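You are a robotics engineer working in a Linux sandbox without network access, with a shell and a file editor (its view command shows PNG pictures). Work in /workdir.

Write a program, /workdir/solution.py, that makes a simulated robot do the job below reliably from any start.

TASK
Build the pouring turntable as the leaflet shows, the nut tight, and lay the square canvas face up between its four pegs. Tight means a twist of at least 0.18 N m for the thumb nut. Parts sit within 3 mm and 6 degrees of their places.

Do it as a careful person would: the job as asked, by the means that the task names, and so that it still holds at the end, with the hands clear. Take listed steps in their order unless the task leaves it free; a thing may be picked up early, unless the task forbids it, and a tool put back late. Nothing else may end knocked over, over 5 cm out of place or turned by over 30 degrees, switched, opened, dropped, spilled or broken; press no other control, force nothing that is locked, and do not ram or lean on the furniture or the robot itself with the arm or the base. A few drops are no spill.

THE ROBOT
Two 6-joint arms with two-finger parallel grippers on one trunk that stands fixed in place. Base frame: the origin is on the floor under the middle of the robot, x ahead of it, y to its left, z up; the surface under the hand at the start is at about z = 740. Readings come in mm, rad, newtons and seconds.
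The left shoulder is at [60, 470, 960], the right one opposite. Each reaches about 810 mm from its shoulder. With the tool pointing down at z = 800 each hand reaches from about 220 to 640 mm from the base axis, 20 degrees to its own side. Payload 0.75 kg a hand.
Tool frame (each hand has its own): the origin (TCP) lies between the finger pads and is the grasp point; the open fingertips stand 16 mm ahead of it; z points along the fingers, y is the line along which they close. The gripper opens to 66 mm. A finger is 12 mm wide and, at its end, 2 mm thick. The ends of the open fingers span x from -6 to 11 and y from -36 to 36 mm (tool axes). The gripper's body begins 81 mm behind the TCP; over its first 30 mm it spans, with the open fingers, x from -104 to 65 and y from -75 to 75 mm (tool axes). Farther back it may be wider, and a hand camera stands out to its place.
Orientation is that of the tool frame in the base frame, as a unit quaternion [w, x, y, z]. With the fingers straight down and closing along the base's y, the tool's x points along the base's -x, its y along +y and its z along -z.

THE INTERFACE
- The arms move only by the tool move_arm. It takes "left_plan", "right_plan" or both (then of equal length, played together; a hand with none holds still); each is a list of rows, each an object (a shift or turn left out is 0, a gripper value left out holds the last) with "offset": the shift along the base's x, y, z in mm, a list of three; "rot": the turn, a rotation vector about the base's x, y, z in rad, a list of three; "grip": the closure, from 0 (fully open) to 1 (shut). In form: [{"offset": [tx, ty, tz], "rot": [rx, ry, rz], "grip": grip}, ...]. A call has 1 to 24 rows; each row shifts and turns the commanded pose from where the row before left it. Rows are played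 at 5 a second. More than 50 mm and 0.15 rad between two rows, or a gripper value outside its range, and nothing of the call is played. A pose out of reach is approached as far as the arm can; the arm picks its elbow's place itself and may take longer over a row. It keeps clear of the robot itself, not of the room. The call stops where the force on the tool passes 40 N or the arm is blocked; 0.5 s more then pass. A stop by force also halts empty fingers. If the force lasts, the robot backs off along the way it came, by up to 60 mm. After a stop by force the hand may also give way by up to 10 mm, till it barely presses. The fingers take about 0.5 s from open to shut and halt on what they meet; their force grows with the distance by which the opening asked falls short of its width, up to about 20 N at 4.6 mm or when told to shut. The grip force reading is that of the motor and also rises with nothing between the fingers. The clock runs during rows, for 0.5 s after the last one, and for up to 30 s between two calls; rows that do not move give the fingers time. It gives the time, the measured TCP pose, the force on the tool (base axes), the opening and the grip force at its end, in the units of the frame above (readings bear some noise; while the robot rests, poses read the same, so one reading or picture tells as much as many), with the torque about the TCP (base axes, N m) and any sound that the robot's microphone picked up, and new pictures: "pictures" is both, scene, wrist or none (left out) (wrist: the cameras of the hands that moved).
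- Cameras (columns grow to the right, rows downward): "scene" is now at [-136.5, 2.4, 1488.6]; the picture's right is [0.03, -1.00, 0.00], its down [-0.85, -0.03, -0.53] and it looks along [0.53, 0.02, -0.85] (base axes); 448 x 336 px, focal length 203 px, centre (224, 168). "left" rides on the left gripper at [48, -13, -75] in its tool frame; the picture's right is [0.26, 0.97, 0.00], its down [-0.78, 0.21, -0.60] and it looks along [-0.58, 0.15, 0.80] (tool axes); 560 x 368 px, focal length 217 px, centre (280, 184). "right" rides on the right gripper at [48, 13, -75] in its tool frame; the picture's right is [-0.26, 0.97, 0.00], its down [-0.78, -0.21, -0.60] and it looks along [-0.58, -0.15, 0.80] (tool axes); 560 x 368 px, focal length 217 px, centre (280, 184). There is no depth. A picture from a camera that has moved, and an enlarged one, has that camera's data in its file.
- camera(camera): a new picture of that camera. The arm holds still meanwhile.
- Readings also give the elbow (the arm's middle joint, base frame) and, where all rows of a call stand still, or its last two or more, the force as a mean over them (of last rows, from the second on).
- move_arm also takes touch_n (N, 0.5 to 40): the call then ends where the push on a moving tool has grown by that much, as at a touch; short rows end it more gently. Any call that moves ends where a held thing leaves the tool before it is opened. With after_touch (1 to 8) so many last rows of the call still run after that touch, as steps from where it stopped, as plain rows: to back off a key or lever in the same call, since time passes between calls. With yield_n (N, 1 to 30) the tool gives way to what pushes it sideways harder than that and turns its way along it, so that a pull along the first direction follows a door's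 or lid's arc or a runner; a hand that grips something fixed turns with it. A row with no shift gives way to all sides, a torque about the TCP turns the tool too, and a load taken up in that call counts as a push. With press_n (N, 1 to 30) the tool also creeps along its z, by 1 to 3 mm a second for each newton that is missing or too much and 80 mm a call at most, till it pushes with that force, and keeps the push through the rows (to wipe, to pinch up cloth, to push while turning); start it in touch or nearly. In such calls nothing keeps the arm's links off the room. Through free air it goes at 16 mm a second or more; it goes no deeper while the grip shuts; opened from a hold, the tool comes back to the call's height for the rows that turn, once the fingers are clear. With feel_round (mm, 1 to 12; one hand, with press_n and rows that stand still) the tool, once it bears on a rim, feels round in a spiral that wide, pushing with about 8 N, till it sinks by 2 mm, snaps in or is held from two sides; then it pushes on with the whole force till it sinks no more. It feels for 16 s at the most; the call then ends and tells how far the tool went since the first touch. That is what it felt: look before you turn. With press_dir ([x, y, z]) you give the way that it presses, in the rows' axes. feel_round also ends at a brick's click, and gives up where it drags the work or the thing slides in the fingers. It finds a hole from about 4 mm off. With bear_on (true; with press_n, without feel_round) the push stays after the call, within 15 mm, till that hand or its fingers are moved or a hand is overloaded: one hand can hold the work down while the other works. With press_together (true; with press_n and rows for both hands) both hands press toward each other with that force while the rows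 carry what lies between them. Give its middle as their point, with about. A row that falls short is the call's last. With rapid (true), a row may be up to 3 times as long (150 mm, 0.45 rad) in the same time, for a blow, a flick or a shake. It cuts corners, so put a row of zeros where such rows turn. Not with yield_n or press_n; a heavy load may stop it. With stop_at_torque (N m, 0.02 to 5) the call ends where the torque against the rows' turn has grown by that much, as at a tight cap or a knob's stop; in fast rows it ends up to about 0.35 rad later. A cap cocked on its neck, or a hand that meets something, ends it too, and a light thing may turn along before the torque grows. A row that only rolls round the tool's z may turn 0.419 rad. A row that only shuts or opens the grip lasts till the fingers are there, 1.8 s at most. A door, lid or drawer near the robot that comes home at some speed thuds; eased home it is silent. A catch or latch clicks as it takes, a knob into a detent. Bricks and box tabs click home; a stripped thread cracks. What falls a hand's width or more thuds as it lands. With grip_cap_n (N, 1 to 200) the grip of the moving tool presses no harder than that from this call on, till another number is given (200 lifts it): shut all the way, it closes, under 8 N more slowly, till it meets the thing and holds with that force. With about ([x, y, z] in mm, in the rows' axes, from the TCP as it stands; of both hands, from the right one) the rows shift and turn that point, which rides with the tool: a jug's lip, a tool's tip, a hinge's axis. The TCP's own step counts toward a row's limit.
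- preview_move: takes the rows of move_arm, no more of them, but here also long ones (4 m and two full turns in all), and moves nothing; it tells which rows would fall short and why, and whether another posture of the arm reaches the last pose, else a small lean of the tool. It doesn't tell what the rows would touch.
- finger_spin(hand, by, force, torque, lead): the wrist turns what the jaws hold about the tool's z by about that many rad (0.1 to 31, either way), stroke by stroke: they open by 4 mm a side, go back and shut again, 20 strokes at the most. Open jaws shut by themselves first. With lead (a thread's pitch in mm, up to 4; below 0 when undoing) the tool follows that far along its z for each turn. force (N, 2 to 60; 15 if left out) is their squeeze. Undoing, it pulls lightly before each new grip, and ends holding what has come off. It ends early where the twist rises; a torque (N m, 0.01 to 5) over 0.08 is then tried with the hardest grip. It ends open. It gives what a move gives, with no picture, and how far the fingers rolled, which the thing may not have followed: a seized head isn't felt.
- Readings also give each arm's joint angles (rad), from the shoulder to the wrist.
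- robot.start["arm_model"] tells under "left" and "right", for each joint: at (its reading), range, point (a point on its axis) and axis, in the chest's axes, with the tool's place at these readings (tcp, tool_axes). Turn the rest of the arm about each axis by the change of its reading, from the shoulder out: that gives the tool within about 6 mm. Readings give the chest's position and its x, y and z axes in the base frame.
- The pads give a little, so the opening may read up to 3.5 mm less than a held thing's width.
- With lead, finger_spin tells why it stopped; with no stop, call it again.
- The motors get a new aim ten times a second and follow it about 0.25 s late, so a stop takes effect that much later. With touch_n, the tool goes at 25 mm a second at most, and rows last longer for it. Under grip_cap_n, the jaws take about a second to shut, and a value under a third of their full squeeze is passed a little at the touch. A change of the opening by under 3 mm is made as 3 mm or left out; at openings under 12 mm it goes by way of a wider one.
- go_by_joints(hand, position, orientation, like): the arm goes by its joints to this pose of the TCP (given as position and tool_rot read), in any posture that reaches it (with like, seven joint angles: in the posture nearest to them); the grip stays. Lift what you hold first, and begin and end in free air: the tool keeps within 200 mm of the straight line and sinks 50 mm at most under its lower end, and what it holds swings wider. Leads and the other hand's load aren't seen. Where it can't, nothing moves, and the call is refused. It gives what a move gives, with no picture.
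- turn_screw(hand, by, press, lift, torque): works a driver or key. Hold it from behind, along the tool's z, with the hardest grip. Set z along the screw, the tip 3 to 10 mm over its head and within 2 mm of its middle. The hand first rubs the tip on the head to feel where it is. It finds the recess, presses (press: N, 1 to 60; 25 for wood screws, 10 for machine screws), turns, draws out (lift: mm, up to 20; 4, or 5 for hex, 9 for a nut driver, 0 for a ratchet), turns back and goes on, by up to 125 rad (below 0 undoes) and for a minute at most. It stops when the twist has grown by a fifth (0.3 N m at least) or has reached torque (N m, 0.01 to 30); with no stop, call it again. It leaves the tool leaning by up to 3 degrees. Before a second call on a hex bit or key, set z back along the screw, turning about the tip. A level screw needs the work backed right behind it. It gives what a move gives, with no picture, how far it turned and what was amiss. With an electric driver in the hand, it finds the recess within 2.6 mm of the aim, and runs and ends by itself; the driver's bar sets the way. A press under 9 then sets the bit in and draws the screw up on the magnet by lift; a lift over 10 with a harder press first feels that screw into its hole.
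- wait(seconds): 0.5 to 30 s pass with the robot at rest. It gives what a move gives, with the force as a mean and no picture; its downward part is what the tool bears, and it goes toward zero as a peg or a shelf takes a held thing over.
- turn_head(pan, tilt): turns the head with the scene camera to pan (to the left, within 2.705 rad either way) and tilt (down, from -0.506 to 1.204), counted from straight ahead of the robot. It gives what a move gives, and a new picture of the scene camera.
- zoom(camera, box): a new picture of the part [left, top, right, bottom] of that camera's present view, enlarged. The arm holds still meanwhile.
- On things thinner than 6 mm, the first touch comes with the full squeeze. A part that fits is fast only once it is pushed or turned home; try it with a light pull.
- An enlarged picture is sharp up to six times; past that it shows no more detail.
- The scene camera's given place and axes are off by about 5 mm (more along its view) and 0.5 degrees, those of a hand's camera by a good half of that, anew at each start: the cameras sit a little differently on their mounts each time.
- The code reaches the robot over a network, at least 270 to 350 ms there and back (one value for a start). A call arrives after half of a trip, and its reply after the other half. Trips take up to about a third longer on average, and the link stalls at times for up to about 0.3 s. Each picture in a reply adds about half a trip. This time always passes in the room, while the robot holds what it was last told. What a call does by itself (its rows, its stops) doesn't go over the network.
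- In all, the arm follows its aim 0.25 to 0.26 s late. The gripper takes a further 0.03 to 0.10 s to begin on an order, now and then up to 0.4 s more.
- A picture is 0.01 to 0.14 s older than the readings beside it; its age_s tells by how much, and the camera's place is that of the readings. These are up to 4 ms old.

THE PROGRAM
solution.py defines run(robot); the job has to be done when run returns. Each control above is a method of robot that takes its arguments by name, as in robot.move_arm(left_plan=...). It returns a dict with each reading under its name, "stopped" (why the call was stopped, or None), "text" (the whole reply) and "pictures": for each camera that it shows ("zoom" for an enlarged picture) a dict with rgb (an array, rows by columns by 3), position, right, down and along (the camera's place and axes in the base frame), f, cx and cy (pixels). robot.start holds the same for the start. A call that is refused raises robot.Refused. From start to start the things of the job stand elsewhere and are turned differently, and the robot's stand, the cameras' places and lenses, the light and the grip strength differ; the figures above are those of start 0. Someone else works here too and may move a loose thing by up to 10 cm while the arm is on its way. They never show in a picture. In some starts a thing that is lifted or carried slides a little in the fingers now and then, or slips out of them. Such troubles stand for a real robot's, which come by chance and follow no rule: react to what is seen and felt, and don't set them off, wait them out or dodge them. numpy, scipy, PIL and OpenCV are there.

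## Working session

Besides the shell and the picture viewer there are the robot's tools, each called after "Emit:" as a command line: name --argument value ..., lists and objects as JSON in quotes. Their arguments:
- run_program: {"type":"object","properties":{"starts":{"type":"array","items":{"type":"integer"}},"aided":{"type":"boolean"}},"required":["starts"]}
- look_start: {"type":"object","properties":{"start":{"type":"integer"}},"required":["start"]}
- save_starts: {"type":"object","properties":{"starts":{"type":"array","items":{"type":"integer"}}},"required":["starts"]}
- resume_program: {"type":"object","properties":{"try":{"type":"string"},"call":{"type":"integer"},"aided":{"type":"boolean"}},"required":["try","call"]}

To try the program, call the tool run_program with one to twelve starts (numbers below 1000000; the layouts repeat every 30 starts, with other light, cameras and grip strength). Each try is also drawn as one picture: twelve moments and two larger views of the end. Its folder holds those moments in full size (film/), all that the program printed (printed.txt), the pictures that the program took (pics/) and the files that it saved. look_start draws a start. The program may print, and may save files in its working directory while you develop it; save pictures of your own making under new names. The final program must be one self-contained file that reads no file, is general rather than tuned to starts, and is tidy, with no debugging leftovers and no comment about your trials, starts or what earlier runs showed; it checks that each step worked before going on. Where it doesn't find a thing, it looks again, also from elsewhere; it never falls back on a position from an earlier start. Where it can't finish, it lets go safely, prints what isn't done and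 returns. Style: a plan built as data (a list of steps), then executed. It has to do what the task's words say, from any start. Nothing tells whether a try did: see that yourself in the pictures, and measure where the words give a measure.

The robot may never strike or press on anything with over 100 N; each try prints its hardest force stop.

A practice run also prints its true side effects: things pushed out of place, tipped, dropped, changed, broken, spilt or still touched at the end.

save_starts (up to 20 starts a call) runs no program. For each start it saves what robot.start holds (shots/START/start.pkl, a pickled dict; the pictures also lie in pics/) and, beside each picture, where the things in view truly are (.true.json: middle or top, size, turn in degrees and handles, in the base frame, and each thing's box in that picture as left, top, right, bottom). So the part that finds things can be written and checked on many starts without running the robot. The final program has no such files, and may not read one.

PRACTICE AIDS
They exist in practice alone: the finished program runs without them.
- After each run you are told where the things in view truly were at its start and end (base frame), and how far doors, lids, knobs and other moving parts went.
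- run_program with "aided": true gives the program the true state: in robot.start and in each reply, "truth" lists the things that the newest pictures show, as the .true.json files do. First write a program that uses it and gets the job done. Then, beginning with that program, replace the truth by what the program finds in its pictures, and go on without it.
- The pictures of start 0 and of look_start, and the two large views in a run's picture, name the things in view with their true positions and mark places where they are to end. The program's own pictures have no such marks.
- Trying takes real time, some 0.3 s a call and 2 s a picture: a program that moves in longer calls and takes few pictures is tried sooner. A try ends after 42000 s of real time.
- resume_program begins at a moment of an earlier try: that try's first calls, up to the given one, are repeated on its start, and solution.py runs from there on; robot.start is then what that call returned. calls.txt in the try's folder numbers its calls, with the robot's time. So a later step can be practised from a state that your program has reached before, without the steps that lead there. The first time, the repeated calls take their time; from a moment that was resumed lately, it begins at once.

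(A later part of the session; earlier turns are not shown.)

```bash
cd /workdir; cat src/60_hand.py src/70_bench.py
```

```text
# ---------------------------------------------------------------- cameras and hands

PAD = np.array([1.8, 0.0, 12.0])    # the middle of the pads' gripping part, in the tool's frame


class Camera(Frame):
    """A camera, a little off its given mount."""

    SLACK = [4, 4, 1, 0.01, 0.01, 0.02]     # how far a fit to one of its pictures may be off

    def __init__(self, world, robot, name, parent, local, spread):
        super().__init__(world, parent, local, spread)
        self.robot, self.name, self.gains = robot, name, np.ones(3)
        self.wide = View(robot.start["pictures"][name], self)

    def frame_points(self, points, border):
        """The part of the picture that holds these points."""
        pixels, size = self.wide.project(apply(inverse(self.pose), points)), self.wide.size
        low, high = np.clip(pixels.min(0) - border, 0, size), np.clip(pixels.max(0) + border, 0, size)
        extent = size * min(0.999, max(0.25, *((high - low) / size)))
        corner = np.clip((low + high - extent) / 2, 0, size - extent - 1e-3)
        return np.r_[corner, corner + extent]

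    def shoot(self, part=None):
        if part is None:
            reply = self.robot.camera(camera=self.name)
        else:
            reply = self.robot.zoom(camera=self.name, box=part.tolist())
        picture = next(iter(reply["pictures"].values()))
        self.note(camera_pose(picture))
        view = View(picture, self)
        if self.world.balance(view):
            self.gains = view.gains
        view.gains = self.gains
        return view

    def note(self, given):
        """Takes over the pose that the robot gives with a picture."""
        self.parent.local = given


class HandCamera(Camera):
    SLACK = [0] * 6

    def __init__(self, world, robot, arm, tool):
        given = camera_pose(robot.start["pictures"][arm.side])
        self.arm, self.mount, self.last = arm, inverse(arm.kinematics.tool(arm.q)) @ given, arm.q
        super().__init__(world, robot, arm.side, tool, self.mount, [3, 3, 3, 0.007, 0.007, 0.007])

    def note(self, given):
        self.arm.q = self.arm.kinematics.refine(self.arm.q, given @ inverse(self.mount))
        self.world.fade(self.parent, Hand.PLAY, math.exp(-0.03 - np.linalg.norm(self.arm.q - self.last) / 3))
        self.last = self.arm.q


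class Hand:
    """An arm with its gripper and camera, handled by the poses that it truly takes."""

    PLAY = [1, 1, 1, 0.003, 0.003, 0.003]    # what the arm's calibration leaves unexplained
    OPEN = 66.0

    def __init__(self, world, robot, side):
        self.world, self.side, self.sign = world, side, 1 if side == "left" else -1
        self.arm = Arm(robot, side)
        self.kinematics = self.arm.kinematics
        self.flange = Flange(world, self.arm)
        self.tool = Frame(world, self.flange, np.eye(4), self.PLAY)
        self.camera = HandCamera(world, robot, self.arm, self.tool)
        self.gripper = Thing(world, "gripper", gripper_shape(self.arm.gap), self.tool)
        self.body, self.squeezing = body_points(side), False
        self.held = self.hold = None

    def true_pose(self, q):
        return pose(t=self.flange.local[:3]) @ self.kinematics.tool(q + self.flange.local[3:]) @ self.tool.local

    def joints_for(self, T):
        """The joint readings at which the tool truly has this pose; None if it cannot."""
        q = self.kinematics.solve(pose(t=-self.flange.local[:3]) @ T @ inverse(self.tool.local))
        if q is None:
            return None
        q = q - self.flange.local[3:]
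        return q if self.kinematics.margin(q) > 0.02 else None

    def joints_toward(self, T):
        """As joints_for, but drawn in toward the shoulder as far as is needed."""
        inward = -turn_z(self.bearing_of(T))[:3, 0]
        for pull in range(0, 200, 10):
            q = self.joints_for(pose(t=pull * inward) @ T)
            if q is not None:
                return q
        return None

    def bearing_of(self, T):
        """The direction from the shoulder to a pose, seen from above."""
        x, y = T[:2, 3] - self.kinematics.shoulder[:2]
        return math.atan2(y, x)

    def reach_to(self, T):
        return apart(T, self.kinematics.shoulder)

    def cloud(self, gap, load=None):
        """Points on the hand and its load in the tool's frame, each with the room that it needs."""
        points = np.vstack([finger_points(gap), self.body])
        margins = np.minimum(1.2 + 0.07 * (16 - points[:, 2]), 10)
        if load is not None:
            carried = apply(load.local, shape_points(load.shape))
            points, margins = np.vstack([points, carried]), np.r_[margins, np.full(len(carried), 2.0)]
        return points, margins

    def set_gap(self, gap):
        self.squeezing = gap == 0
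        if abs(gap - self.arm.gap) > 1:
            self.arm.play([{"grip": float(np.clip(1 - gap / self.OPEN, 0, 1))}, {}])
            self.gripper.shape = gripper_shape(self.arm.gap)

    def follow(self, path, speed=35.0, gap=None, **options):
        """Goes through these joint angles, and makes sure that nothing stopped it."""
        if gap is not None:
            self.set_gap(gap)
        stopped = self.arm.drive(path, speed, **options)
        if stopped:
            raise Trouble(f"the {self.side} hand was stopped: {stopped}")

    def go(self, goal, speed=12.0, **options):
        """Goes straight to a pose."""
        step = step_between(self.tool.pose, goal)
        count = math.ceil(max(np.linalg.norm(step[:3]) / 20, np.linalg.norm(step[3:]) / 0.1, 1))
        path = [self.joints_toward(stepped(self.tool.pose, share * step)) for share in np.arange(1, count + 1) / count]
        if any(q is None for q in path):
            raise Trouble(f"the {self.side} hand does not reach there")
        self.follow(path, speed, **options)

    def rise(self, height):
        self.go(shift(z=height) @ self.tool.pose)

    def withdraw(self):
        """Takes a hand that is down among the things out: up with a load, else back along its fingers."""
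        T = self.tool.pose
        if T[2, 3] < TABLE + 150:
            goal = shift(z=45) @ T if self.held else backed_off(T) if T[2, 2] > -0.6 else T @ shift(z=-50)
            self.nudge(goal[:3, 3] - T[:3, 3])

    def nudge(self, move, turn=(0, 0, 0), speed=8.0):
        """Shifts and turns the tool a little."""
        q = self.arm.q + self.flange.local[3:]
        J = self.kinematics.jacobian(q, self.kinematics.tool(q)[:3, 3])
        weights = np.array([1, 1, 1, 200, 200, 200])
        change = np.linalg.solve((J.T * weights ** 2) @ J + 9 * np.eye(6), (J.T * weights ** 2) @ np.r_[move, turn])
        self.follow([self.arm.q + change], speed)

    def trim(self, move, sink=0.0):
        """Shifts the fingertips sideways by the wrist alone, which sticks least, while the arm sinks."""
        axis = self.tool.pose[:3, 2]
        move = np.array([move[0], move[1], -(move[:2] @ axis[:2]) / axis[2]])
        stopped = self.arm.play([{"offset": (move - (0, 0, sink)).tolist(),
                                  "rot": (np.cross(axis, move) / Kinematics.HAND).tolist()}])
        if stopped:
            raise Trouble(f"the {self.side} hand was stopped: {stopped}")

    def roll(self, angle, lead=0.0):
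        """Rolls the last joint alone to this angle, rising by lead for each turn; gives the reason if stopped."""
        axis = self.arm.command(self.arm.q + self.arm.lead)[:3, 2]
        count = math.ceil(abs(angle - self.arm.q[5]) / 0.14) or 1
        step = (angle - self.arm.q[5]) / count
        row = {"rot": (step * axis).tolist(), "offset": [0, 0, lead * step / (2 * math.pi)]}
        return self.arm.play([row] * count)

    def feel_in(self):
        """Feels round for the hole under the held thing."""
        self.arm.play([{}], press_n=3, press_dir=[0, 0, -1], feel_round=3)
        self.arm.relax()

    def push(self, goal, force):
        """Goes to a pose, pushes there with this force and eases off; gives how far it stayed above the pose."""
        q = self.joints_for(goal)
        if q is None:
            raise Trouble(f"the {self.side} hand cannot push there")
        self.follow([q] + [q + self.arm.lead_for(q, force, PAD)] * 5, speed=4)
        short = self.tool.pose[2, 3] - goal[2, 3]
        dlog('   push', step_between(goal, self.tool.pose)[:3], self.arm.force)
        self.arm.relax()
        return short

    def haul(self, goal):
        """Goes to a pose against a drag, leading by as much as that takes."""
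        self.go(goal, speed=8)
        for _ in range(4):
            short = step_between(self.tool.pose, goal)[:3] * (1, 1, 0)
            if np.linalg.norm(short) < 8 or np.linalg.norm(self.arm.force) > 26:
                return
            way = short / np.linalg.norm(short)
            lead = self.arm.lead_for(self.arm.q, min(8, 0.3 * np.linalg.norm(short)) * way, PAD)
            dlog('   haul', short, self.arm.force)
            self.arm.play(self.arm.rows([self.arm.q + self.arm.lead, self.arm.q + self.arm.lead + lead], 6))

    def hover(self, goal, within=2.5):
        """Corrects the tool's pose with the whole arm, ending on a way down."""
        for _ in range(3):
            error = step_between(self.tool.pose, goal)
            if math.hypot(*error[:2]) < within and -3 < error[2] < 2 and np.linalg.norm(error[3:]) < 0.02:
                return
            self.nudge(error[:3] * 0.9, error[3:])

    def settle(self, goal, within=0.8):
        """Brings the tool down to a goal that is near; gives the shift that is left."""
        for _ in range(8):
            error = step_between(self.tool.pose, goal)[:3]
            if math.hypot(*error[:2]) < within and error[2] > -0.9:
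                break
            self.trim(0.85 * error, np.clip(-0.8 * error[2], 0, 4))
        return step_between(self.tool.pose, goal)[:3]

# ---------------------------------------------------------------- the bench

# The things in the order in which they are sought, each with what it is laid out on, and how high.
STOCK = [("canvas", None, 40), ("foot", None, 0), ("leaflet", None, 0), ("blue arm", None, 0), ("pink arm", None, 0),
         ("peg block", None, 0), ("washer board", None, 0), ("hub", None, 0), ("bearing", None, 0),
         *[("peg", "peg block", 4)] * 4, ("nut", "washer board", 8), ("washer", "washer board", 16)]
SMALL_PARTS = ("hub", "bearing", "peg", "nut", "washer")
LANDINGS = ("washer board", "peg block", "foot", "pink arm", "blue arm", "canvas")      # what those may fall on

# Where the left hand looks from, mirrored for the right: x, y, yaw, lean.
LOOKOUTS = [(330, 300, -1.1, 0.0), (300, 200, 0.0, 0.55), (340, 200, 0.9, -0.2), (300, 20, 0.0, 0.55),
            (300, 380, 0.0, 0.55), (450, 300, 1.57, 0.3), (450, 150, 1.57, 0.3), (450, 150, -1.57, 0.3)]


def tool_pose(point, yaw=0.0, lean=0.0):
    """The tool with its pads at a point, turned by yaw and leaning about its closing axis."""
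    return pose(t=point) @ turn_z(yaw) @ turn_y(math.pi + lean) @ pose(t=-PAD)


def footprint(thing, T):
    return apply(T, shape_points(thing.shape))


class Room:
    """The things as obstacles, where they are now."""

    def __init__(self, world, skip=(), also=()):
        self.things = [(thing, thing.pose, inverse(thing.pose)) for thing in world.things
                       if thing.known and not thing.makes_way and thing not in skip or thing in also]

    def distances(self, points, within=60.0):
        """From each point to the nearest thing, up to within."""
        least = np.full(len(points), within)
        for thing, T, back in self.things:
            near = ((points - T[:3, 3]) ** 2).sum(1) < (math.hypot(thing.shape.radius, thing.shape.height) + within) ** 2
            if near.any():
                local = apply(back, points[near])
                least[near] = np.min([least[near]] + [solid.distance(local) for solid in thing.shape.solids], 0)
        return least

    def clearance(self, hand, q, cloud):
        """The room that a hand has to spare at these joint angles."""
        points, margins = cloud
        true = apply(hand.true_pose(q), points)
        spare = np.minimum(self.distances(true, 40.0), true[:, 2] - TABLE) - margins
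        as_read = apply(hand.kinematics.tool(q), points) - (0, 0, TABLE)
        return min(spare.min(), SHAPES["deck"].solids[0].distance(as_read).min())


class Bench:
    """Keeps track of all that stands on the table, and moves the hands among it."""

    def __init__(self, robot):
        self.robot, self.world = robot, World()
        self.left, self.right = self.hands = [Hand(self.world, robot, side) for side in SIDES]
        head = Frame(self.world, None, np.eye(4), np.zeros(6))
        self.scene = Camera(self.world, robot, "scene", head, np.eye(4), [4, 4, 7, 0.009, 0.009, 0.009])
        self.stock = {Thing(self.world, name, SHAPES[name]): laid_out for name, *laid_out in STOCK}
        self.deck, self.stand, self.rib, self.stud = (Thing(self.world, name, SHAPES[name])
                                                      for name in ("deck", "stand", "rib", "stud"))
        self.world.put(self.deck, None, shift(z=TABLE), np.zeros(6))
        self.calibrated = False

    def __getitem__(self, name):
        return self.all(name)[0]

    def all(self, name):
        return [thing for thing in self.stock if thing.name == name]

    def free_hands(self):
        return [hand for hand in self.hands if hand.gripper.makes_way]

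    def other(self, hand):
        return self.left if hand is self.right else self.right

    def occupant(self, name, seat):
        return next((thing for thing in self.all(name)
                     if thing.parent is seat.base and apart(thing.local, seat.place) < 10), None)

    def in_block(self, peg):
        return abs(peg.pose[2, 3] - TABLE - 4) < 2.5 and tilt(peg.pose) < 0.1

    def forget(self, thing):
        thing.parent, thing.known = None, False

    def missing(self):
        return [thing for thing in self.stock if not thing.known and thing.name != "leaflet"]

    # ------------------------------------------------------------ seeing

    def look(self, hand, *wanted, close_up=False):
        """Takes a picture with a hand's camera; tells how the things fit it."""
        part = None
        if close_up:
            points = np.vstack([footprint(thing, thing.pose) for thing in wanted])
            part = hand.camera.frame_points(points, 30)
        self.view = hand.camera.shoot(part)
        self.world.fit(self.view, hand.gripper)
        return self.study(self.view, wanted)

    def study(self, view, wanted=()):
        """Fits the known things to a picture, the wanted ones last and with more care."""
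        eye = view.camera.pose[:3, 3]
        size = {thing: view.focal * min(thing.shape.radius, 50) / np.linalg.norm(thing.pose[:3, 3] - eye)
                for thing in self.stock if thing.known and thing.name != "leaflet"}
        for thing in size:
            if thing.parent is None:
                self.world.loosen(thing, [0.1, 0.1, 0, 0, 0, 0.001 * bool(thing.shape.period)])
        self.world.align(view, [thing for thing in size if size[thing] > 5])
        others = sorted((thing for thing in size if size[thing] > 9 and thing not in wanted), key=size.get, reverse=True)
        matches = {thing: self.world.fit(view, thing) for thing in others}
        if self["hub"].parent is self["foot"] and view.camera is not self.scene:
            self.world.put(self.stud, self["hub"], np.eye(4), np.zeros(6))
            self.world.loosen(self["hub"], [0.1, 0.1, 0, 0.002, 0.002, 0])
            matches[self.stud] = self.world.fit(view, self.stud)
            self.forget(self.stud)
        return matches | {thing: self.fit_with_care(view, thing) for thing in wanted}

    def fit_with_care(self, view, thing):
        """Fits a thing, and takes it to have moved a little if it then fits clearly better."""
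        plain = self.world.fit(view, thing, commit=False)
        if plain.seen > 0.2 and (plain.score < 0.62 or not plain):
            before = self.world.covariance.copy()
            if any(thing is hand.held for hand in self.hands):
                self.world.loosen(thing, [3, 0.3, 3, 0.02, 0.15, 0.03], inverse(thing.local) @ pose(t=PAD))
            elif thing.parent is None:
                self.world.loosen(thing, [5, 5, 0.5, 0.003, 0.003, 0.1 * bool(thing.shape.period)])
            elif thing.name in ("blue arm", "pink arm", "peg", "canvas"):
                self.let_spin(0.15)
            loose = self.world.fit(view, thing, commit=False)
            if not loose or loose.score < max(0.5, plain.score + 0.08 * bool(plain)):
                self.world.covariance = before
        return self.world.fit(view, thing)

    def let_spin(self, angle):
        """Allows for the turntable having turned by about this much."""
        if self["blue arm"].parent is self["hub"]:
            self.world.loosen(self["blue arm"], [0, 0, 0, 0, 0, angle])

    def place_at(self, thing, T, level):
        """Takes a thing to be near a pose; level is whether it stands flat there."""
        spread = [0.4, 0.003, 0.003, 0.08 * bool(thing.shape.period)] if level else [3, 0.1, 0.1, 0.2]
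        middle = pose(t=apply(T, (0, 0, thing.shape.height / 2)))
        self.world.put(thing, None, T, [25, 25, *spread], inverse(T) @ middle)

    def landings(self, thing):
        """What a thing may be on, likeliest first, each with the height at which it is then."""
        name, level = self.stock[thing]
        places = [(self[name] if name else None, TABLE + level), (None, TABLE)]
        if thing.name in SMALL_PARTS:
            places += [(self[name], apply(self[name].pose, (0, 0, SHAPES[name].face[2] - 5 * (name == "foot")))[2])
                       for name in LANDINGS]
        return [(support, z) for support, z in dict.fromkeys(places) if support is None or support.known]

    def guesses(self, view, thing, support, z):
        """Poses in which a picture may show a thing at this height, each with whether it stands flat."""
        shape, thing.known = thing.shape, False
        guesses = [(T, support is not self["foot"]) for T in self.world.candidates(view, thing, z)]
        if shape.rests and not abs(z - TABLE - 4) < 1:
            sunk = shape.face[2] - shape.radius
            guesses += [(shift(z=sunk) @ T @ turn_z(yaw) @ lying(shape, angle), False)
                        for T in self.world.candidates(view, thing, z - sunk)[:2]
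                        for angle in shape.rests for yaw in np.arange(0, 6.2, math.pi / 6)]
        middle = lambda T: apply(inverse(support.pose) @ T, (0, 0, shape.height / 2))[:2]
        return [(T, level) for T, level in guesses if support is None or support.shape.covers(*middle(T))]

    def discover(self, views, thing):
        """Seeks a thing all over these pictures, and takes the pose that fits best."""
        searches = {True: [3, 3, 0, 0, 0, 0.04 * bool(thing.shape.period)], False: [2.5, 2.5, 2.5, 0.1, 0.1, 0]}
        core = [(0, 0, thing.shape.height / 2 if thing.shape.rests else min(4, thing.shape.height))]
        most, best = 0.4, None
        for support, z in self.landings(thing):
            room = Room(self.world, [support, self.rib, self.stand] + [o for o in self.stock if o.root is thing])
            is_free = lambda T, overlap: thing.name == "leaflet" or (
                room.distances(footprint(thing, T)).min() > -overlap and room.distances(apply(T, core))[0] > -2)
            for view in views if most <= 0.55 else ():
                for T, level in self.guesses(view, thing, support, z):
                    if not is_free(T, 10):
                        continue
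                    self.place_at(thing, T, level)
                    match = self.world.fit(view, thing, searches[level], commit=False)
                    merit = match.score - 0.1 if thing.name == "leaflet" else match.score * math.sqrt(match.seen)
                    merit -= 0.06 * (not level)
                    HYPO.append((thing.name, merit, bool(match), level, z, match.pose))
                    if match and merit > most and is_free(match.pose, 5):
                        most, best = merit, (view, T, level)
        thing.known = False
        if best:
            seen_in, T, level = best
            dlog('  merit', round(most, 2), 'tilt', round(math.degrees(tilt(T))))
            self.place_at(thing, T, level)
            self.world.fit(seen_in, thing, searches[level])
            for view in views:
                if view is not seen_in:
                    self.world.fit(view, thing)
            self.add_support(thing)

    def find_spin(self, views):
        """Finds how far the turntable has turned."""
        arm, search, tries = self["blue arm"], [2, 2, 0, 0, 0, 0.05], []
        before = arm.local
        self.let_spin(0.1)
        for view, angle in itertools.product(views, np.arange(-1.55, 1.6, 0.1)):
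            arm.local = before @ turn_z(angle)
            match = self.world.fit(view, arm, search, commit=False)
            tries.append((bool(match) * match.score * math.sqrt(match.seen), view, arm.local))
        merit, view, local = max(tries, key=lambda one: one[0])
        arm.local = local if merit > 0.4 else before
        self.world.fit(view, arm, search)

    def add_support(self, thing):
        """Notes the stand under the canvas and the rib under the washer, which are hard to see."""
        x, y, z = thing.pose[:3, 3]
        if thing.name == "canvas" and z > TABLE + 30 and not self.stand.known:
            yaw = math.pi / 2 + wrap(heading(thing.pose), math.pi / 2)
            self.world.put(self.stand, None, shift(x, y, TABLE) @ turn_z(yaw), np.zeros(6))
        if thing.name == "washer" and abs(z - TABLE - 16) < 3 and not self.rib.known:
            self.world.put(self.rib, None, shift(x, y, z - 8) @ turn_z(heading(self["washer board"].pose)), np.zeros(6))

    def survey(self):
        """Looks over the whole table, with the hands' cameras too while something is missing."""
        for hand in self.hands:
            self.park(hand)
        self.scene.note(camera_pose(self.robot.turn_head(pan=0, tilt=1.0)["pictures"]["scene"]))
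        parts = [self.scene.frame_points([(x, y + aside, TABLE) for x in (210, 720) for aside in (-170, 170)], 0)
                 for y in (300, 0, -300)]
        views = [self.scene.shoot(part) for part in parts]
        studies = [self.study(view) for view in views]
        for thing in self.stock:
            matches = [study[thing] for study in studies if thing in study]
            if thing.parent is None and not any(matches) and any(match.seen > 0.7 for match in matches):
                thing.known = False
        for thing in self.stock:
            if not thing.known:
                self.discover(views, thing)
        if self["blue arm"].parent is self["hub"] and not any(study.get(self["blue arm"]) for study in studies):
            self.find_spin(views)
        for hand in () if self.calibrated else self.hands:
            for lookout, gap in zip(LOOKOUTS, (66, 35, 15)):
                self.look_out(hand, *lookout, gap)
            self.park(hand)
        self.calibrated = True
        for hand in self.hands:
            for lookout in LOOKOUTS[1:]:
                if self.missing():
                    self.look_out(hand, *lookout, hand.OPEN)
            self.park(hand)

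    def look_out(self, hand, x, y, yaw, lean, gap):
        T = tool_pose((x, y * hand.sign, 920), yaw * hand.sign, lean)
        if hand.joints_for(T) is not None:
            self.travel(hand, T, gap)
            self.look(hand)
            for thing in self.missing():
                self.discover([self.view], thing)

    # ------------------------------------------------------------ moving

    def travel(self, hand, goal, gap=None):
        """Takes a hand to a pose through free air, no higher and no farther round than is needed."""
        here, start, end = hand.tool.pose, hand.arm.q, hand.joints_for(goal)
        if end is None:
            raise Trouble(f"the {hand.side} hand does not reach there")
        room = Room(self.world, [hand.held], [self.other(hand).gripper])
        cloud = hand.cloud(max(hand.arm.gap, gap or 0), hand.held)
        enough = min(12, *(room.clearance(hand, q, cloud) - 1 for q in (start, end)))
        best, most = None, min(enough, 0) - 2
        for (out, back), rise in itertools.product(((0, 0), (0, 90), (90, 0)), (0, 25, 50, 80, 120, 170)):
            ends = here @ shift(z=-out), goal @ shift(z=-back)
            top = max(T[2, 3] for T in ends) + rise
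            up, over = (shift(z=top - T[2, 3]) @ T for T in ends)
            stops = [q for q in map(hand.joints_toward, [ends[0]] * bool(out) + [up, over] + [ends[1]] * bool(back))
                     if q is not None]
            way = [q for a, b in itertools.pairwise([start, *stops, end])
                   for q in np.linspace(a, b, 2 + int(np.abs(b - a).max() / 0.04))[1:]]
            spare = min(room.clearance(hand, q, cloud) for q in way)
            if spare > most:
                best, most = stops, spare
            if most >= enough:
                break
        if best is None:
            raise Trouble(f"no free way for the {hand.side} hand")
        hand.follow([q for q in best for _ in range(2)] + [end], gap=gap)

    def make_way(self, hand):
        if self.other(hand).gripper.makes_way:
            self.park(self.other(hand))

    def park(self, hand):
        goal = tool_pose((330, 450 * hand.sign, 970))
        if np.linalg.norm(hand.tool.pose[:3, 3] - goal[:3, 3]) > 50:
            self.travel(hand, goal)
```

```bash
cd /workdir; cat src/80_plans.py src/90_plan.py
```

```text
# ---------------------------------------------------------------- choosing grasps and places

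@dataclass
class Grip:
    """How a kind of thing is held from above."""
    width: float
    tips: float             # how far the fingertips stay above its underside
    along: tuple = (0,)     # how far the pads may be from its middle

    @property
    def opening(self):
        return self.width + 15


GRIPS = {"bearing": Grip(35, 2), "hub": Grip(48, 9), "blue arm": Grip(30, 1.5, (0, -27, 27)),
         "pink arm": Grip(30, 8, (0, -27, 27)), "washer": Grip(24, -3), "nut": Grip(27, 1),
         "peg": Grip(28, 14), "canvas": Grip(17, 0)}
UPRIGHT, LEANS = (0,), (0, 0.15, -0.15, 0.3, -0.3, 0.45, -0.45, 0.6, -0.6)
ALL_ROUND = [turn_z(a) for a in np.arange(24) * math.pi / 12]
QUARTER_TURNS, HALF_TURNS = ALL_ROUND[::6], ALL_ROUND[::12]
BRACE_GAP, CANVAS_LIFT = 54.0, 55.0
BARELY = 10.0       # the strain of a pose that will only just do, and is not planned for


@dataclass
class Seat:
    """Where a thing goes, with heights over that place."""
    base: Thing | None
    place: np.ndarray
    depth: float = 0.0      # where it begins to go in
    home: float = 2.0       # from where it would slide home by itself
    drop: float = 0.5       # where it is let go
    turns: list = field(default_factory=lambda: ALL_ROUND)
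    push: float = 0.0       # the force that a tight fit takes
    give: np.ndarray = field(default_factory=pose)      # how the seat gives way under that push

    @property
    def pose(self):
        return self.place if self.base is None else self.base.pose @ self.place

    def miss(self, thing):
        return apply(inverse(self.pose), thing.pose[:3, 3])

    def twist(self, thing):
        """How far a thing is turned from the nearest of the turns in which it belongs here."""
        return abs(wrap(heading(inverse(self.pose) @ thing.pose), 2 * math.pi / len(self.turns)))


@dataclass
class Move:
    """A way to take a thing to its seat."""
    cost: float
    hand: Hand
    thing: Thing
    hold: np.ndarray        # the tool in the thing's frame


def holds(thing, leans):
    """The tool's poses on a thing, but for turns about its axis, each with what its lean costs."""
    grip = GRIPS[thing.name]
    for along, lean in itertools.product(grip.along, leans):
        height = grip.tips + 4 * math.cos(lean) + 5 * abs(math.sin(lean))
        yield 2 * abs(lean) + 0.15 * abs(along), tool_pose((along, 0, height), 0, lean)


def lean_of(hold):
    return math.pi - tilt(hold)


def turns_on(thing, source):
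    """The turns about a thing's axis with which the fingers can shut on it at the pose source."""
    if tilt(source) > 0.4 and math.sin(tilt(source)) > 0.4:
        return [turn_z(math.atan2(source[2, 1], source[2, 0])) @ turn for turn in HALF_TURNS]
    return HALF_TURNS if thing.shape.period else ALL_ROUND


def strain(hand, room, cloud, T, heights=(1.5, 40)):
    """How hard it is for a hand to work between two heights over this pose; infinite if it cannot."""
    low, high = (hand.joints_for(shift(z=z) @ T) for z in heights)
    if low is None or high is None:
        return math.inf
    margin = min(hand.kinematics.margin(low), hand.kinematics.margin(high))
    spare = room.clearance(hand, low, cloud)
    if spare < -2:
        return math.inf
    return (4 * max(0, 0.45 - margin) + 0.3 * max(0, 4 - spare) + 0.05 * abs(low[5])
            + BARELY * (spare < 0.5 or margin < 0.08))


def easiest(hand, room, cloud, base, turns, hold, heights=(1.5, 40)):
    """The turn of a hold about a base that strains a hand least, after that strain."""
    return min(((strain(hand, room, cloud, base @ turn @ hold, heights), turn) for turn in turns), key=lambda o: o[0])


def plan_put(hand, thing, hold, seat):
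    """The turn in which a thing that is held thus goes into a seat most easily, after its strain."""
    return easiest(hand, Room(hand.world, [thing]), hand.cloud(GRIPS[thing.name].opening), seat.pose, seat.turns, hold,
                   (seat.drop + 3, seat.depth + 30))


def plan_move(bench, thing, source, seat, leans=LEANS):
    """The easiest way to take a thing from the pose source to a seat; None if there is none."""
    room = Room(bench.world, [] if np.allclose(source, thing.pose) else [thing])
    best = Move(BARELY, None, None, None)
    for hand in bench.free_hands():
        cloud = hand.cloud(GRIPS[thing.name].opening)
        for cost, hold in holds(thing, leans):
            if cost < best.cost:
                taking, turn = easiest(hand, room, cloud, source, turns_on(thing, source), hold)
                taking += 30 * max(0, lean_of(source @ turn @ hold) - 0.62)
                if cost + taking < best.cost:
                    cost += taking + plan_put(hand, thing, hold, seat)[0]
                    if cost < best.cost:
                        best = Move(cost, hand, thing, turn @ hold)
    return best if best.hand else None


def plan_meeting(bench, giver, thing, hold, seat, leans):
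    """Where a hand holds a tipped part upright for the other one to take: the cost and the part's pose."""
    room, cloud = Room(bench.world, [thing]), giver.cloud(GRIPS[thing.name].opening)
    places = [shift(x, y, z) @ turn for x in (330, 420) for y in (-90, 0, 90) for z in (910, 960, 1010, 1060)
              for turn in ALL_ROUND[::2]]
    costs = [strain(giver, room, cloud, T @ hold, (-25, 25)) + (T[2, 3] - 910) / 100
             + max(0, (T @ hold)[1, 2] * giver.sign) * 5 for T in places]
    true_joints, makes_way = giver.arm.q, giver.gripper.makes_way
    try:
        giver.gripper.makes_way = False
        for n in np.argsort(costs)[:12]:
            if costs[n] < BARELY:
                giver.arm.q = giver.joints_for(places[n] @ hold)
                if move := plan_move(bench, thing, places[n], seat, leans):
                    return costs[n] + move.cost, places[n]
    finally:
        giver.arm.q, giver.gripper.makes_way = true_joints, makes_way
    return math.inf, None


def plan_righting(bench, thing, seat, leans):
    """The way to lift a part that lies tipped, so that it can be passed to the other hand; None if there is none."""
    room, body, moves = Room(bench.world), thing.shape.solids[0], []
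    for hand, slant, side in itertools.product(bench.hands, (0, 0.3, -0.3, 0.6, -0.6), (1, -1)):
        lean = tilt(thing.pose) + slant
        hold = tool_pose((0, 0, (body.low + body.high) / 2 - (lean > 2.4)), 0, side * lean)
        cost, turn = easiest(hand, room, hand.cloud(GRIPS[thing.name].opening), thing.pose,
                             turns_on(thing, thing.pose), hold)
        if 1.4 < lean < 2.9 and cost < BARELY and lean_of(thing.pose @ turn @ hold) < 0.7:
            moves.append(Move(cost + abs(slant) + 2 * abs(lean - 1.8), hand, thing, turn @ hold))
    return next((move for move in sorted(moves, key=lambda move: move.cost)
                 if plan_meeting(bench, move.hand, thing, move.hold, seat, leans)[1] is not None), None)


def edge_hold(aside, yaw, roll, pitch=0.0, lift=0.0):
    """The tool on the canvas, with a finger on each face, pointing in from one side."""
    return shift(68, aside, 8.5 + lift) @ turn_z(yaw) @ turn_y(-math.pi / 2 - pitch) @ turn_z(roll)


def plan_canvas_move(bench, seat):
    """The way to take the canvas to its seat, and the tool's pose on it before the fingers shut.

    The hand points downward at first, since its body would otherwise meet the table.
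    """
    canvas, room = bench["canvas"], Room(bench.world)
    best, best_start = Move(BARELY, None, None, None), None
    for hand, aside, share, roll in itertools.product(bench.hands, (-58, -48, -38, 38, 48, 58), (1, 0.5, 0),
                                                      (-math.pi / 2, math.pi / 2)):
        yaw, cloud = share * math.atan2(aside, 68), hand.cloud(hand.OPEN)
        hold = edge_hold(aside, yaw, roll)
        putting = 0.6 * (1 - share) + abs(aside) / 100 + plan_put(hand, canvas, hold, seat)[0]
        for pitch, turn in itertools.product((0.05, 0.3, 0.4, 0.5), QUARTER_TURNS) if putting < best.cost else ():
            start = turn @ edge_hold(aside, yaw, roll, pitch, min(45 * pitch, 20 - 20 * pitch))
            poses = (canvas.pose @ start, backed_off(canvas.pose @ start))
            cost = putting + 2 * pitch + sum(strain(hand, room, cloud, T, (0, 40)) for T in poses)
            if cost < best.cost and hand.joints_for(shift(z=CANVAS_LIFT) @ canvas.pose @ turn @ hold) is not None:
                best, best_start = Move(cost, hand, canvas, turn @ hold), start
    if best_start is None:
        raise Trouble("the canvas cannot be brought to its place")
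    return best, best_start


def plan_brace(bench, hand):
    """How a hand keeps the turntable from turning, clear of the other hand: the cost, the cross arm and the hold on it."""
    room, cloud, plans = Room(bench.world), hand.cloud(BRACE_GAP), [(math.inf, None, None)]
    over_foot = inverse(bench["foot"].pose)
    for name, turn, lean, yaw in itertools.product(("blue arm", "pink arm"), HALF_TURNS, (0.7, 0.8, 0.9, 1.0, 1.15),
                                                   (0, 0.25, -0.25)):
        hold = turn @ tool_pose((88, 0, 6), yaw, lean)
        T = bench[name].pose @ hold
        spare = min(solid.distance(apply(over_foot @ T, cloud[0])).min() for solid in SHAPES["spinning hand"].solids)
        if spare > 8:
            plans.append((strain(hand, room, cloud, T) + abs(yaw) + 0.05 * max(0, 30 - spare), bench[name], hold))
    return min(plans, key=lambda plan: plan[0])


def plan_tightening(bench):
    """Shares out the work on the nut: the move of the hand that turns it, and the brace of the other."""
    nut, plans = bench["nut"], []
    (_, hold), = holds(nut, UPRIGHT)
    for hand in bench.hands:
        turning, turn = easiest(hand, Room(bench.world), hand.cloud(GRIPS["nut"].opening), nut.pose, ALL_ROUND, hold)
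        bracing, *brace = plan_brace(bench, bench.other(hand))
        plans.append((Move(turning + bracing, hand, nut, turn @ hold), brace))
    move, brace = min(plans, key=lambda plan: plan[0].cost)
    if math.isinf(move.cost):
        raise Trouble("the turntable cannot be held still")
    return move, brace


def plan_view(bench, hands, things, distance):
    """The hand, and its pose, whose camera sees these things best from that far."""
    middle = np.mean([apply(thing.pose, (0, 0, thing.shape.height)) for thing in things], 0)
    room, plans = Room(bench.world), []
    for hand, turn, lean in itertools.product(hands, ALL_ROUND[::2], (0, 0.3, -0.3, 0.6, -0.6)):
        T = turn @ turn_y(math.pi + lean) @ hand.camera.local
        T = pose(T[:3, :3], middle - distance * T[:3, :3] @ (0, -0.4, 0.92)) @ inverse(hand.camera.local)
        cost = strain(hand, room, hand.cloud(hand.OPEN), T, (-12, 12))
        if cost < BARELY:
            true_joints, hand.arm.q = hand.arm.q, hand.joints_for(T)
            seen = np.mean([bench.world.outline(hand.camera.wide, thing)[2] for thing in things])
            hand.arm.q = true_joints
            plans.append((cost + 0.5 * abs(lean) - 3 * seen, hand, T))
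    if not plans:
        raise Trouble(f"the {things[0].name} cannot be looked at")
    return min(plans, key=lambda plan: plan[0])[1:]


def free_seats(bench, thing, near):
    """Places on the bare table for a thing, the roomiest and nearest first."""
    room, turn = Room(bench.world, [thing]), turn_z(math.pi / 2 * bool(thing.shape.period))
    places = [shift(x, y, TABLE) @ turn for x in range(260, 540, 30) for y in range(-420, 421, 30)]
    spares = [min(room.distances(footprint(thing, T)).min(), apart(T, bench["foot"].pose) - 110) for T in places]
    ranked = sorted((apart(T, near) - 5 * min(spare, 45), n) for n, (T, spare) in enumerate(zip(places, spares))
                    if spare > 15)
    return [Seat(None, places[n], turns=HALF_TURNS if thing.shape.period else ALL_ROUND) for _, n in ranked]


def awkwardness(bench, place):
    """How hard it would be to build on a foot that stands at this place."""
    left, right = (hand.reach_to(place) for hand in bench.hands)
    return 6 * max(0, right - 560) + 3 * max(0, left - 620) + 20 * max(0, min(left, right) - 565)


def plan_shove(bench):
    """How to slide the foot by its hub to a better place: the hand, its hold and the way; None to leave it."""
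    foot, hub = bench["foot"], bench["hub"]
    room = Room(bench.world, [thing for thing in bench.stock if thing.root is foot])
    start, options = foot.pose[:3, 3], []
    pegs = [peg.pose for peg in bench.all("peg") if peg.parent is None]
    crowding = lambda place: 3 * max(0, 150 - min([apart(place, peg) for peg in pegs] + [150]))
    as_it_is = awkwardness(bench, start) + crowding(start) + 10 * max(0, 283 - start[0])
    for x, y in itertools.product(range(290, 500, 10), range(-140, 121, 10)):
        way = np.array([x - start[0], y - start[1], 0])
        cost = 130 + 0.4 * np.linalg.norm(way) + awkwardness(bench, (x, y)) + crowding((x, y))
        if cost < as_it_is:
            spare = room.distances(np.linspace(start, start + way, 12) + (0, 0, 8), 130.0) - 70
            cost += 3 * max(0, 30 - spare[-1]) + 6 * max(0, min(15, spare[0]) - spare.min())
            if spare.min() > min(6, spare[0] - 1) and cost < as_it_is:
                options.append((cost, way))
    for _, way in sorted(options, key=lambda option: option[0]):
        plans = []
        for hand, (cost, hold), side in itertools.product(bench.hands, holds(hub, LEANS), (-1, 1)):
            T = pose(t=hub.pose[:3, 3]) @ turn_z(math.atan2(way[1], way[0]) + side * math.pi / 2) @ hold
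            cloud = hand.cloud(GRIPS["hub"].opening)
            cost += sum(strain(hand, room, cloud, pose(t=share * way) @ T) for share in (0, 0.5, 1))
            plans.append((cost, hand, inverse(hub.pose) @ T))
        cost, hand, hold = min(plans, key=lambda plan: plan[0])
        if cost < 6:
            return hand, hold, way
    return None


def plan_drag(bench, arm, seat):
    """How to draw a cross arm away from the robot by a fingertip in its middle hole: hand, hold and way."""
    room, corner = Room(bench.world, [arm]), np.array([-2.5, 0, 16])
    hole = apply(arm.pose, (0, 0, 14))
    ways = [np.array([x - hole[0], y, 0]) for x in (262, 272, 282, 295) for y in (0, -25, 25, -50, -75, -100)]
    spare = lambda way: min(room.distances(footprint(arm, pose(t=share * way) @ arm.pose)).min() for share in (0.5, 1))
    ways.sort(key=lambda way: np.linalg.norm(way) - 6 * min(spare(way), 22))
    way = next((way for way in ways if plan_move(bench, arm, pose(t=way - (6, 0, 0)) @ arm.pose, seat)), ways[0])
    plans = []
    for hand, lean, yaw in itertools.product(bench.hands, (0.4, 0.5, 0.6), (0, 0.3, -0.3)):
        T = pose(t=hole) @ turn_z(yaw) @ shift(1.2, 0, -2.5) @ turn_y(math.pi + lean) @ pose(t=-corner)
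        cost = lean + abs(yaw) + sum(strain(hand, room, hand.cloud(0), pose(t=share * way) @ T) for share in (0, 1))
        plans.append((cost, hand, inverse(arm.pose) @ T))
    cost, hand, hold = min(plans, key=lambda plan: plan[0])
    if math.isinf(cost) or spare(way) < 2:
        raise Trouble(f"the {arm.name} cannot be taken hold of")
    return hand, hold, way




# ---------------------------------------------------------------- the job

@dataclass
class Step:
    """One step of the job; if it places a part, with the part that bears it and its seat there."""
    what: str
    skill: object
    part: str = ""
    base: str = ""
    seat: Seat = None

    def seat_on(self, bench):
        return replace(self.seat, base=bench[self.base])

    def carry_out(self, builder):
        self.skill(builder, *((self.part, self.seat_on(builder.bench)) if self.part else ()))

    def holds(self, bench):
        return not self.part or bench.occupant(self.part, self.seat_on(bench)) is not None


# A push on a cross arm's end tips the hub on its spindle; this is that motion, seen from the end hole.
TIPPING = shift(-70, 0, -21) @ turn_y(0.095) @ shift(70, 0, 21)

PLAN = [
    Step("find the parts", Builder.find_parts),
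    Step("put the thrust bearing on the spindle", Builder.mount, "bearing", "foot",
         Seat(None, shift(z=30), depth=32, home=25)),
    Step("put the hub on the spindle", Builder.mount, "hub", "foot",
         Seat(None, shift(z=41), depth=21, home=14)),
    Step("slide the foot within reach of both hands", Builder.slide_foot),
    Step("put the blue arm on the stud", Builder.mount, "blue arm", "hub",
         Seat(None, shift(z=28) @ turn_z(0.45), depth=23, home=14, turns=QUARTER_TURNS)),
    Step("put the pink arm across it", Builder.mount, "pink arm", "blue arm",
         Seat(None, turn_z(math.pi / 2), depth=16, home=8.5, drop=6, turns=HALF_TURNS)),
    Step("put the washer on the stud", Builder.mount, "washer", "hub",
         Seat(None, shift(z=42), depth=9, home=11, drop=6)),
    Step("set the thumb nut on the stud", Builder.set_on_stud, "nut", "hub", Seat(None, shift(z=44), depth=7)),
    Step("screw the thumb nut tight", Builder.tighten, "nut", "hub", Seat(None, shift(z=44), depth=7)),
    *[Step(f"put a peg into the {which} hole of the {arm}", Builder.mount, "peg", arm,
           Seat(None, end @ shift(HOLE_REACH, 0, 2), depth=12, home=6.5, push=18, give=TIPPING))
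      for arm in ("blue arm", "pink arm") for which, end in zip(("first", "second"), HALF_TURNS[::-1])],
    Step("lay the canvas between the pegs", Builder.lay_canvas, "canvas", "blue arm",
         Seat(None, shift(z=26), depth=14, turns=QUARTER_TURNS)),
]
TRIES = 6       # for each step


def run(robot):
    builder, mishaps = Builder(robot), (Trouble, robot.Refused)
    finished, failures, unsure = set(), [0] * len(PLAN), False
    while pending := [n for n, step in enumerate(PLAN) if n not in finished or not step.holds(builder.bench)]:
        n = pending[0]
        if failures[n] == TRIES:
            with contextlib.suppress(*mishaps):
                builder.clear_hands(empty=True)
            print("Not done:", "; ".join(PLAN[n].what for n in pending))
            return
        try:
            if unsure:
                dlog('== recover')
                builder.clear_hands(empty=failures[n] > 1)
                builder.find_parts()
                unsure = False
            dlog('==', PLAN[n].what, PLAN[n].part)
            finished.discard(n)
            PLAN[n].carry_out(builder)
            finished.add(n)
        except mishaps as mishap:
            dlog('!! TROUBLE', mishap)
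            print(f"Trying to {PLAN[n].what}: {mishap}.")
            failures[n] += 1
            unsure = True
    print("The turntable is built and the canvas lies on it.")
```

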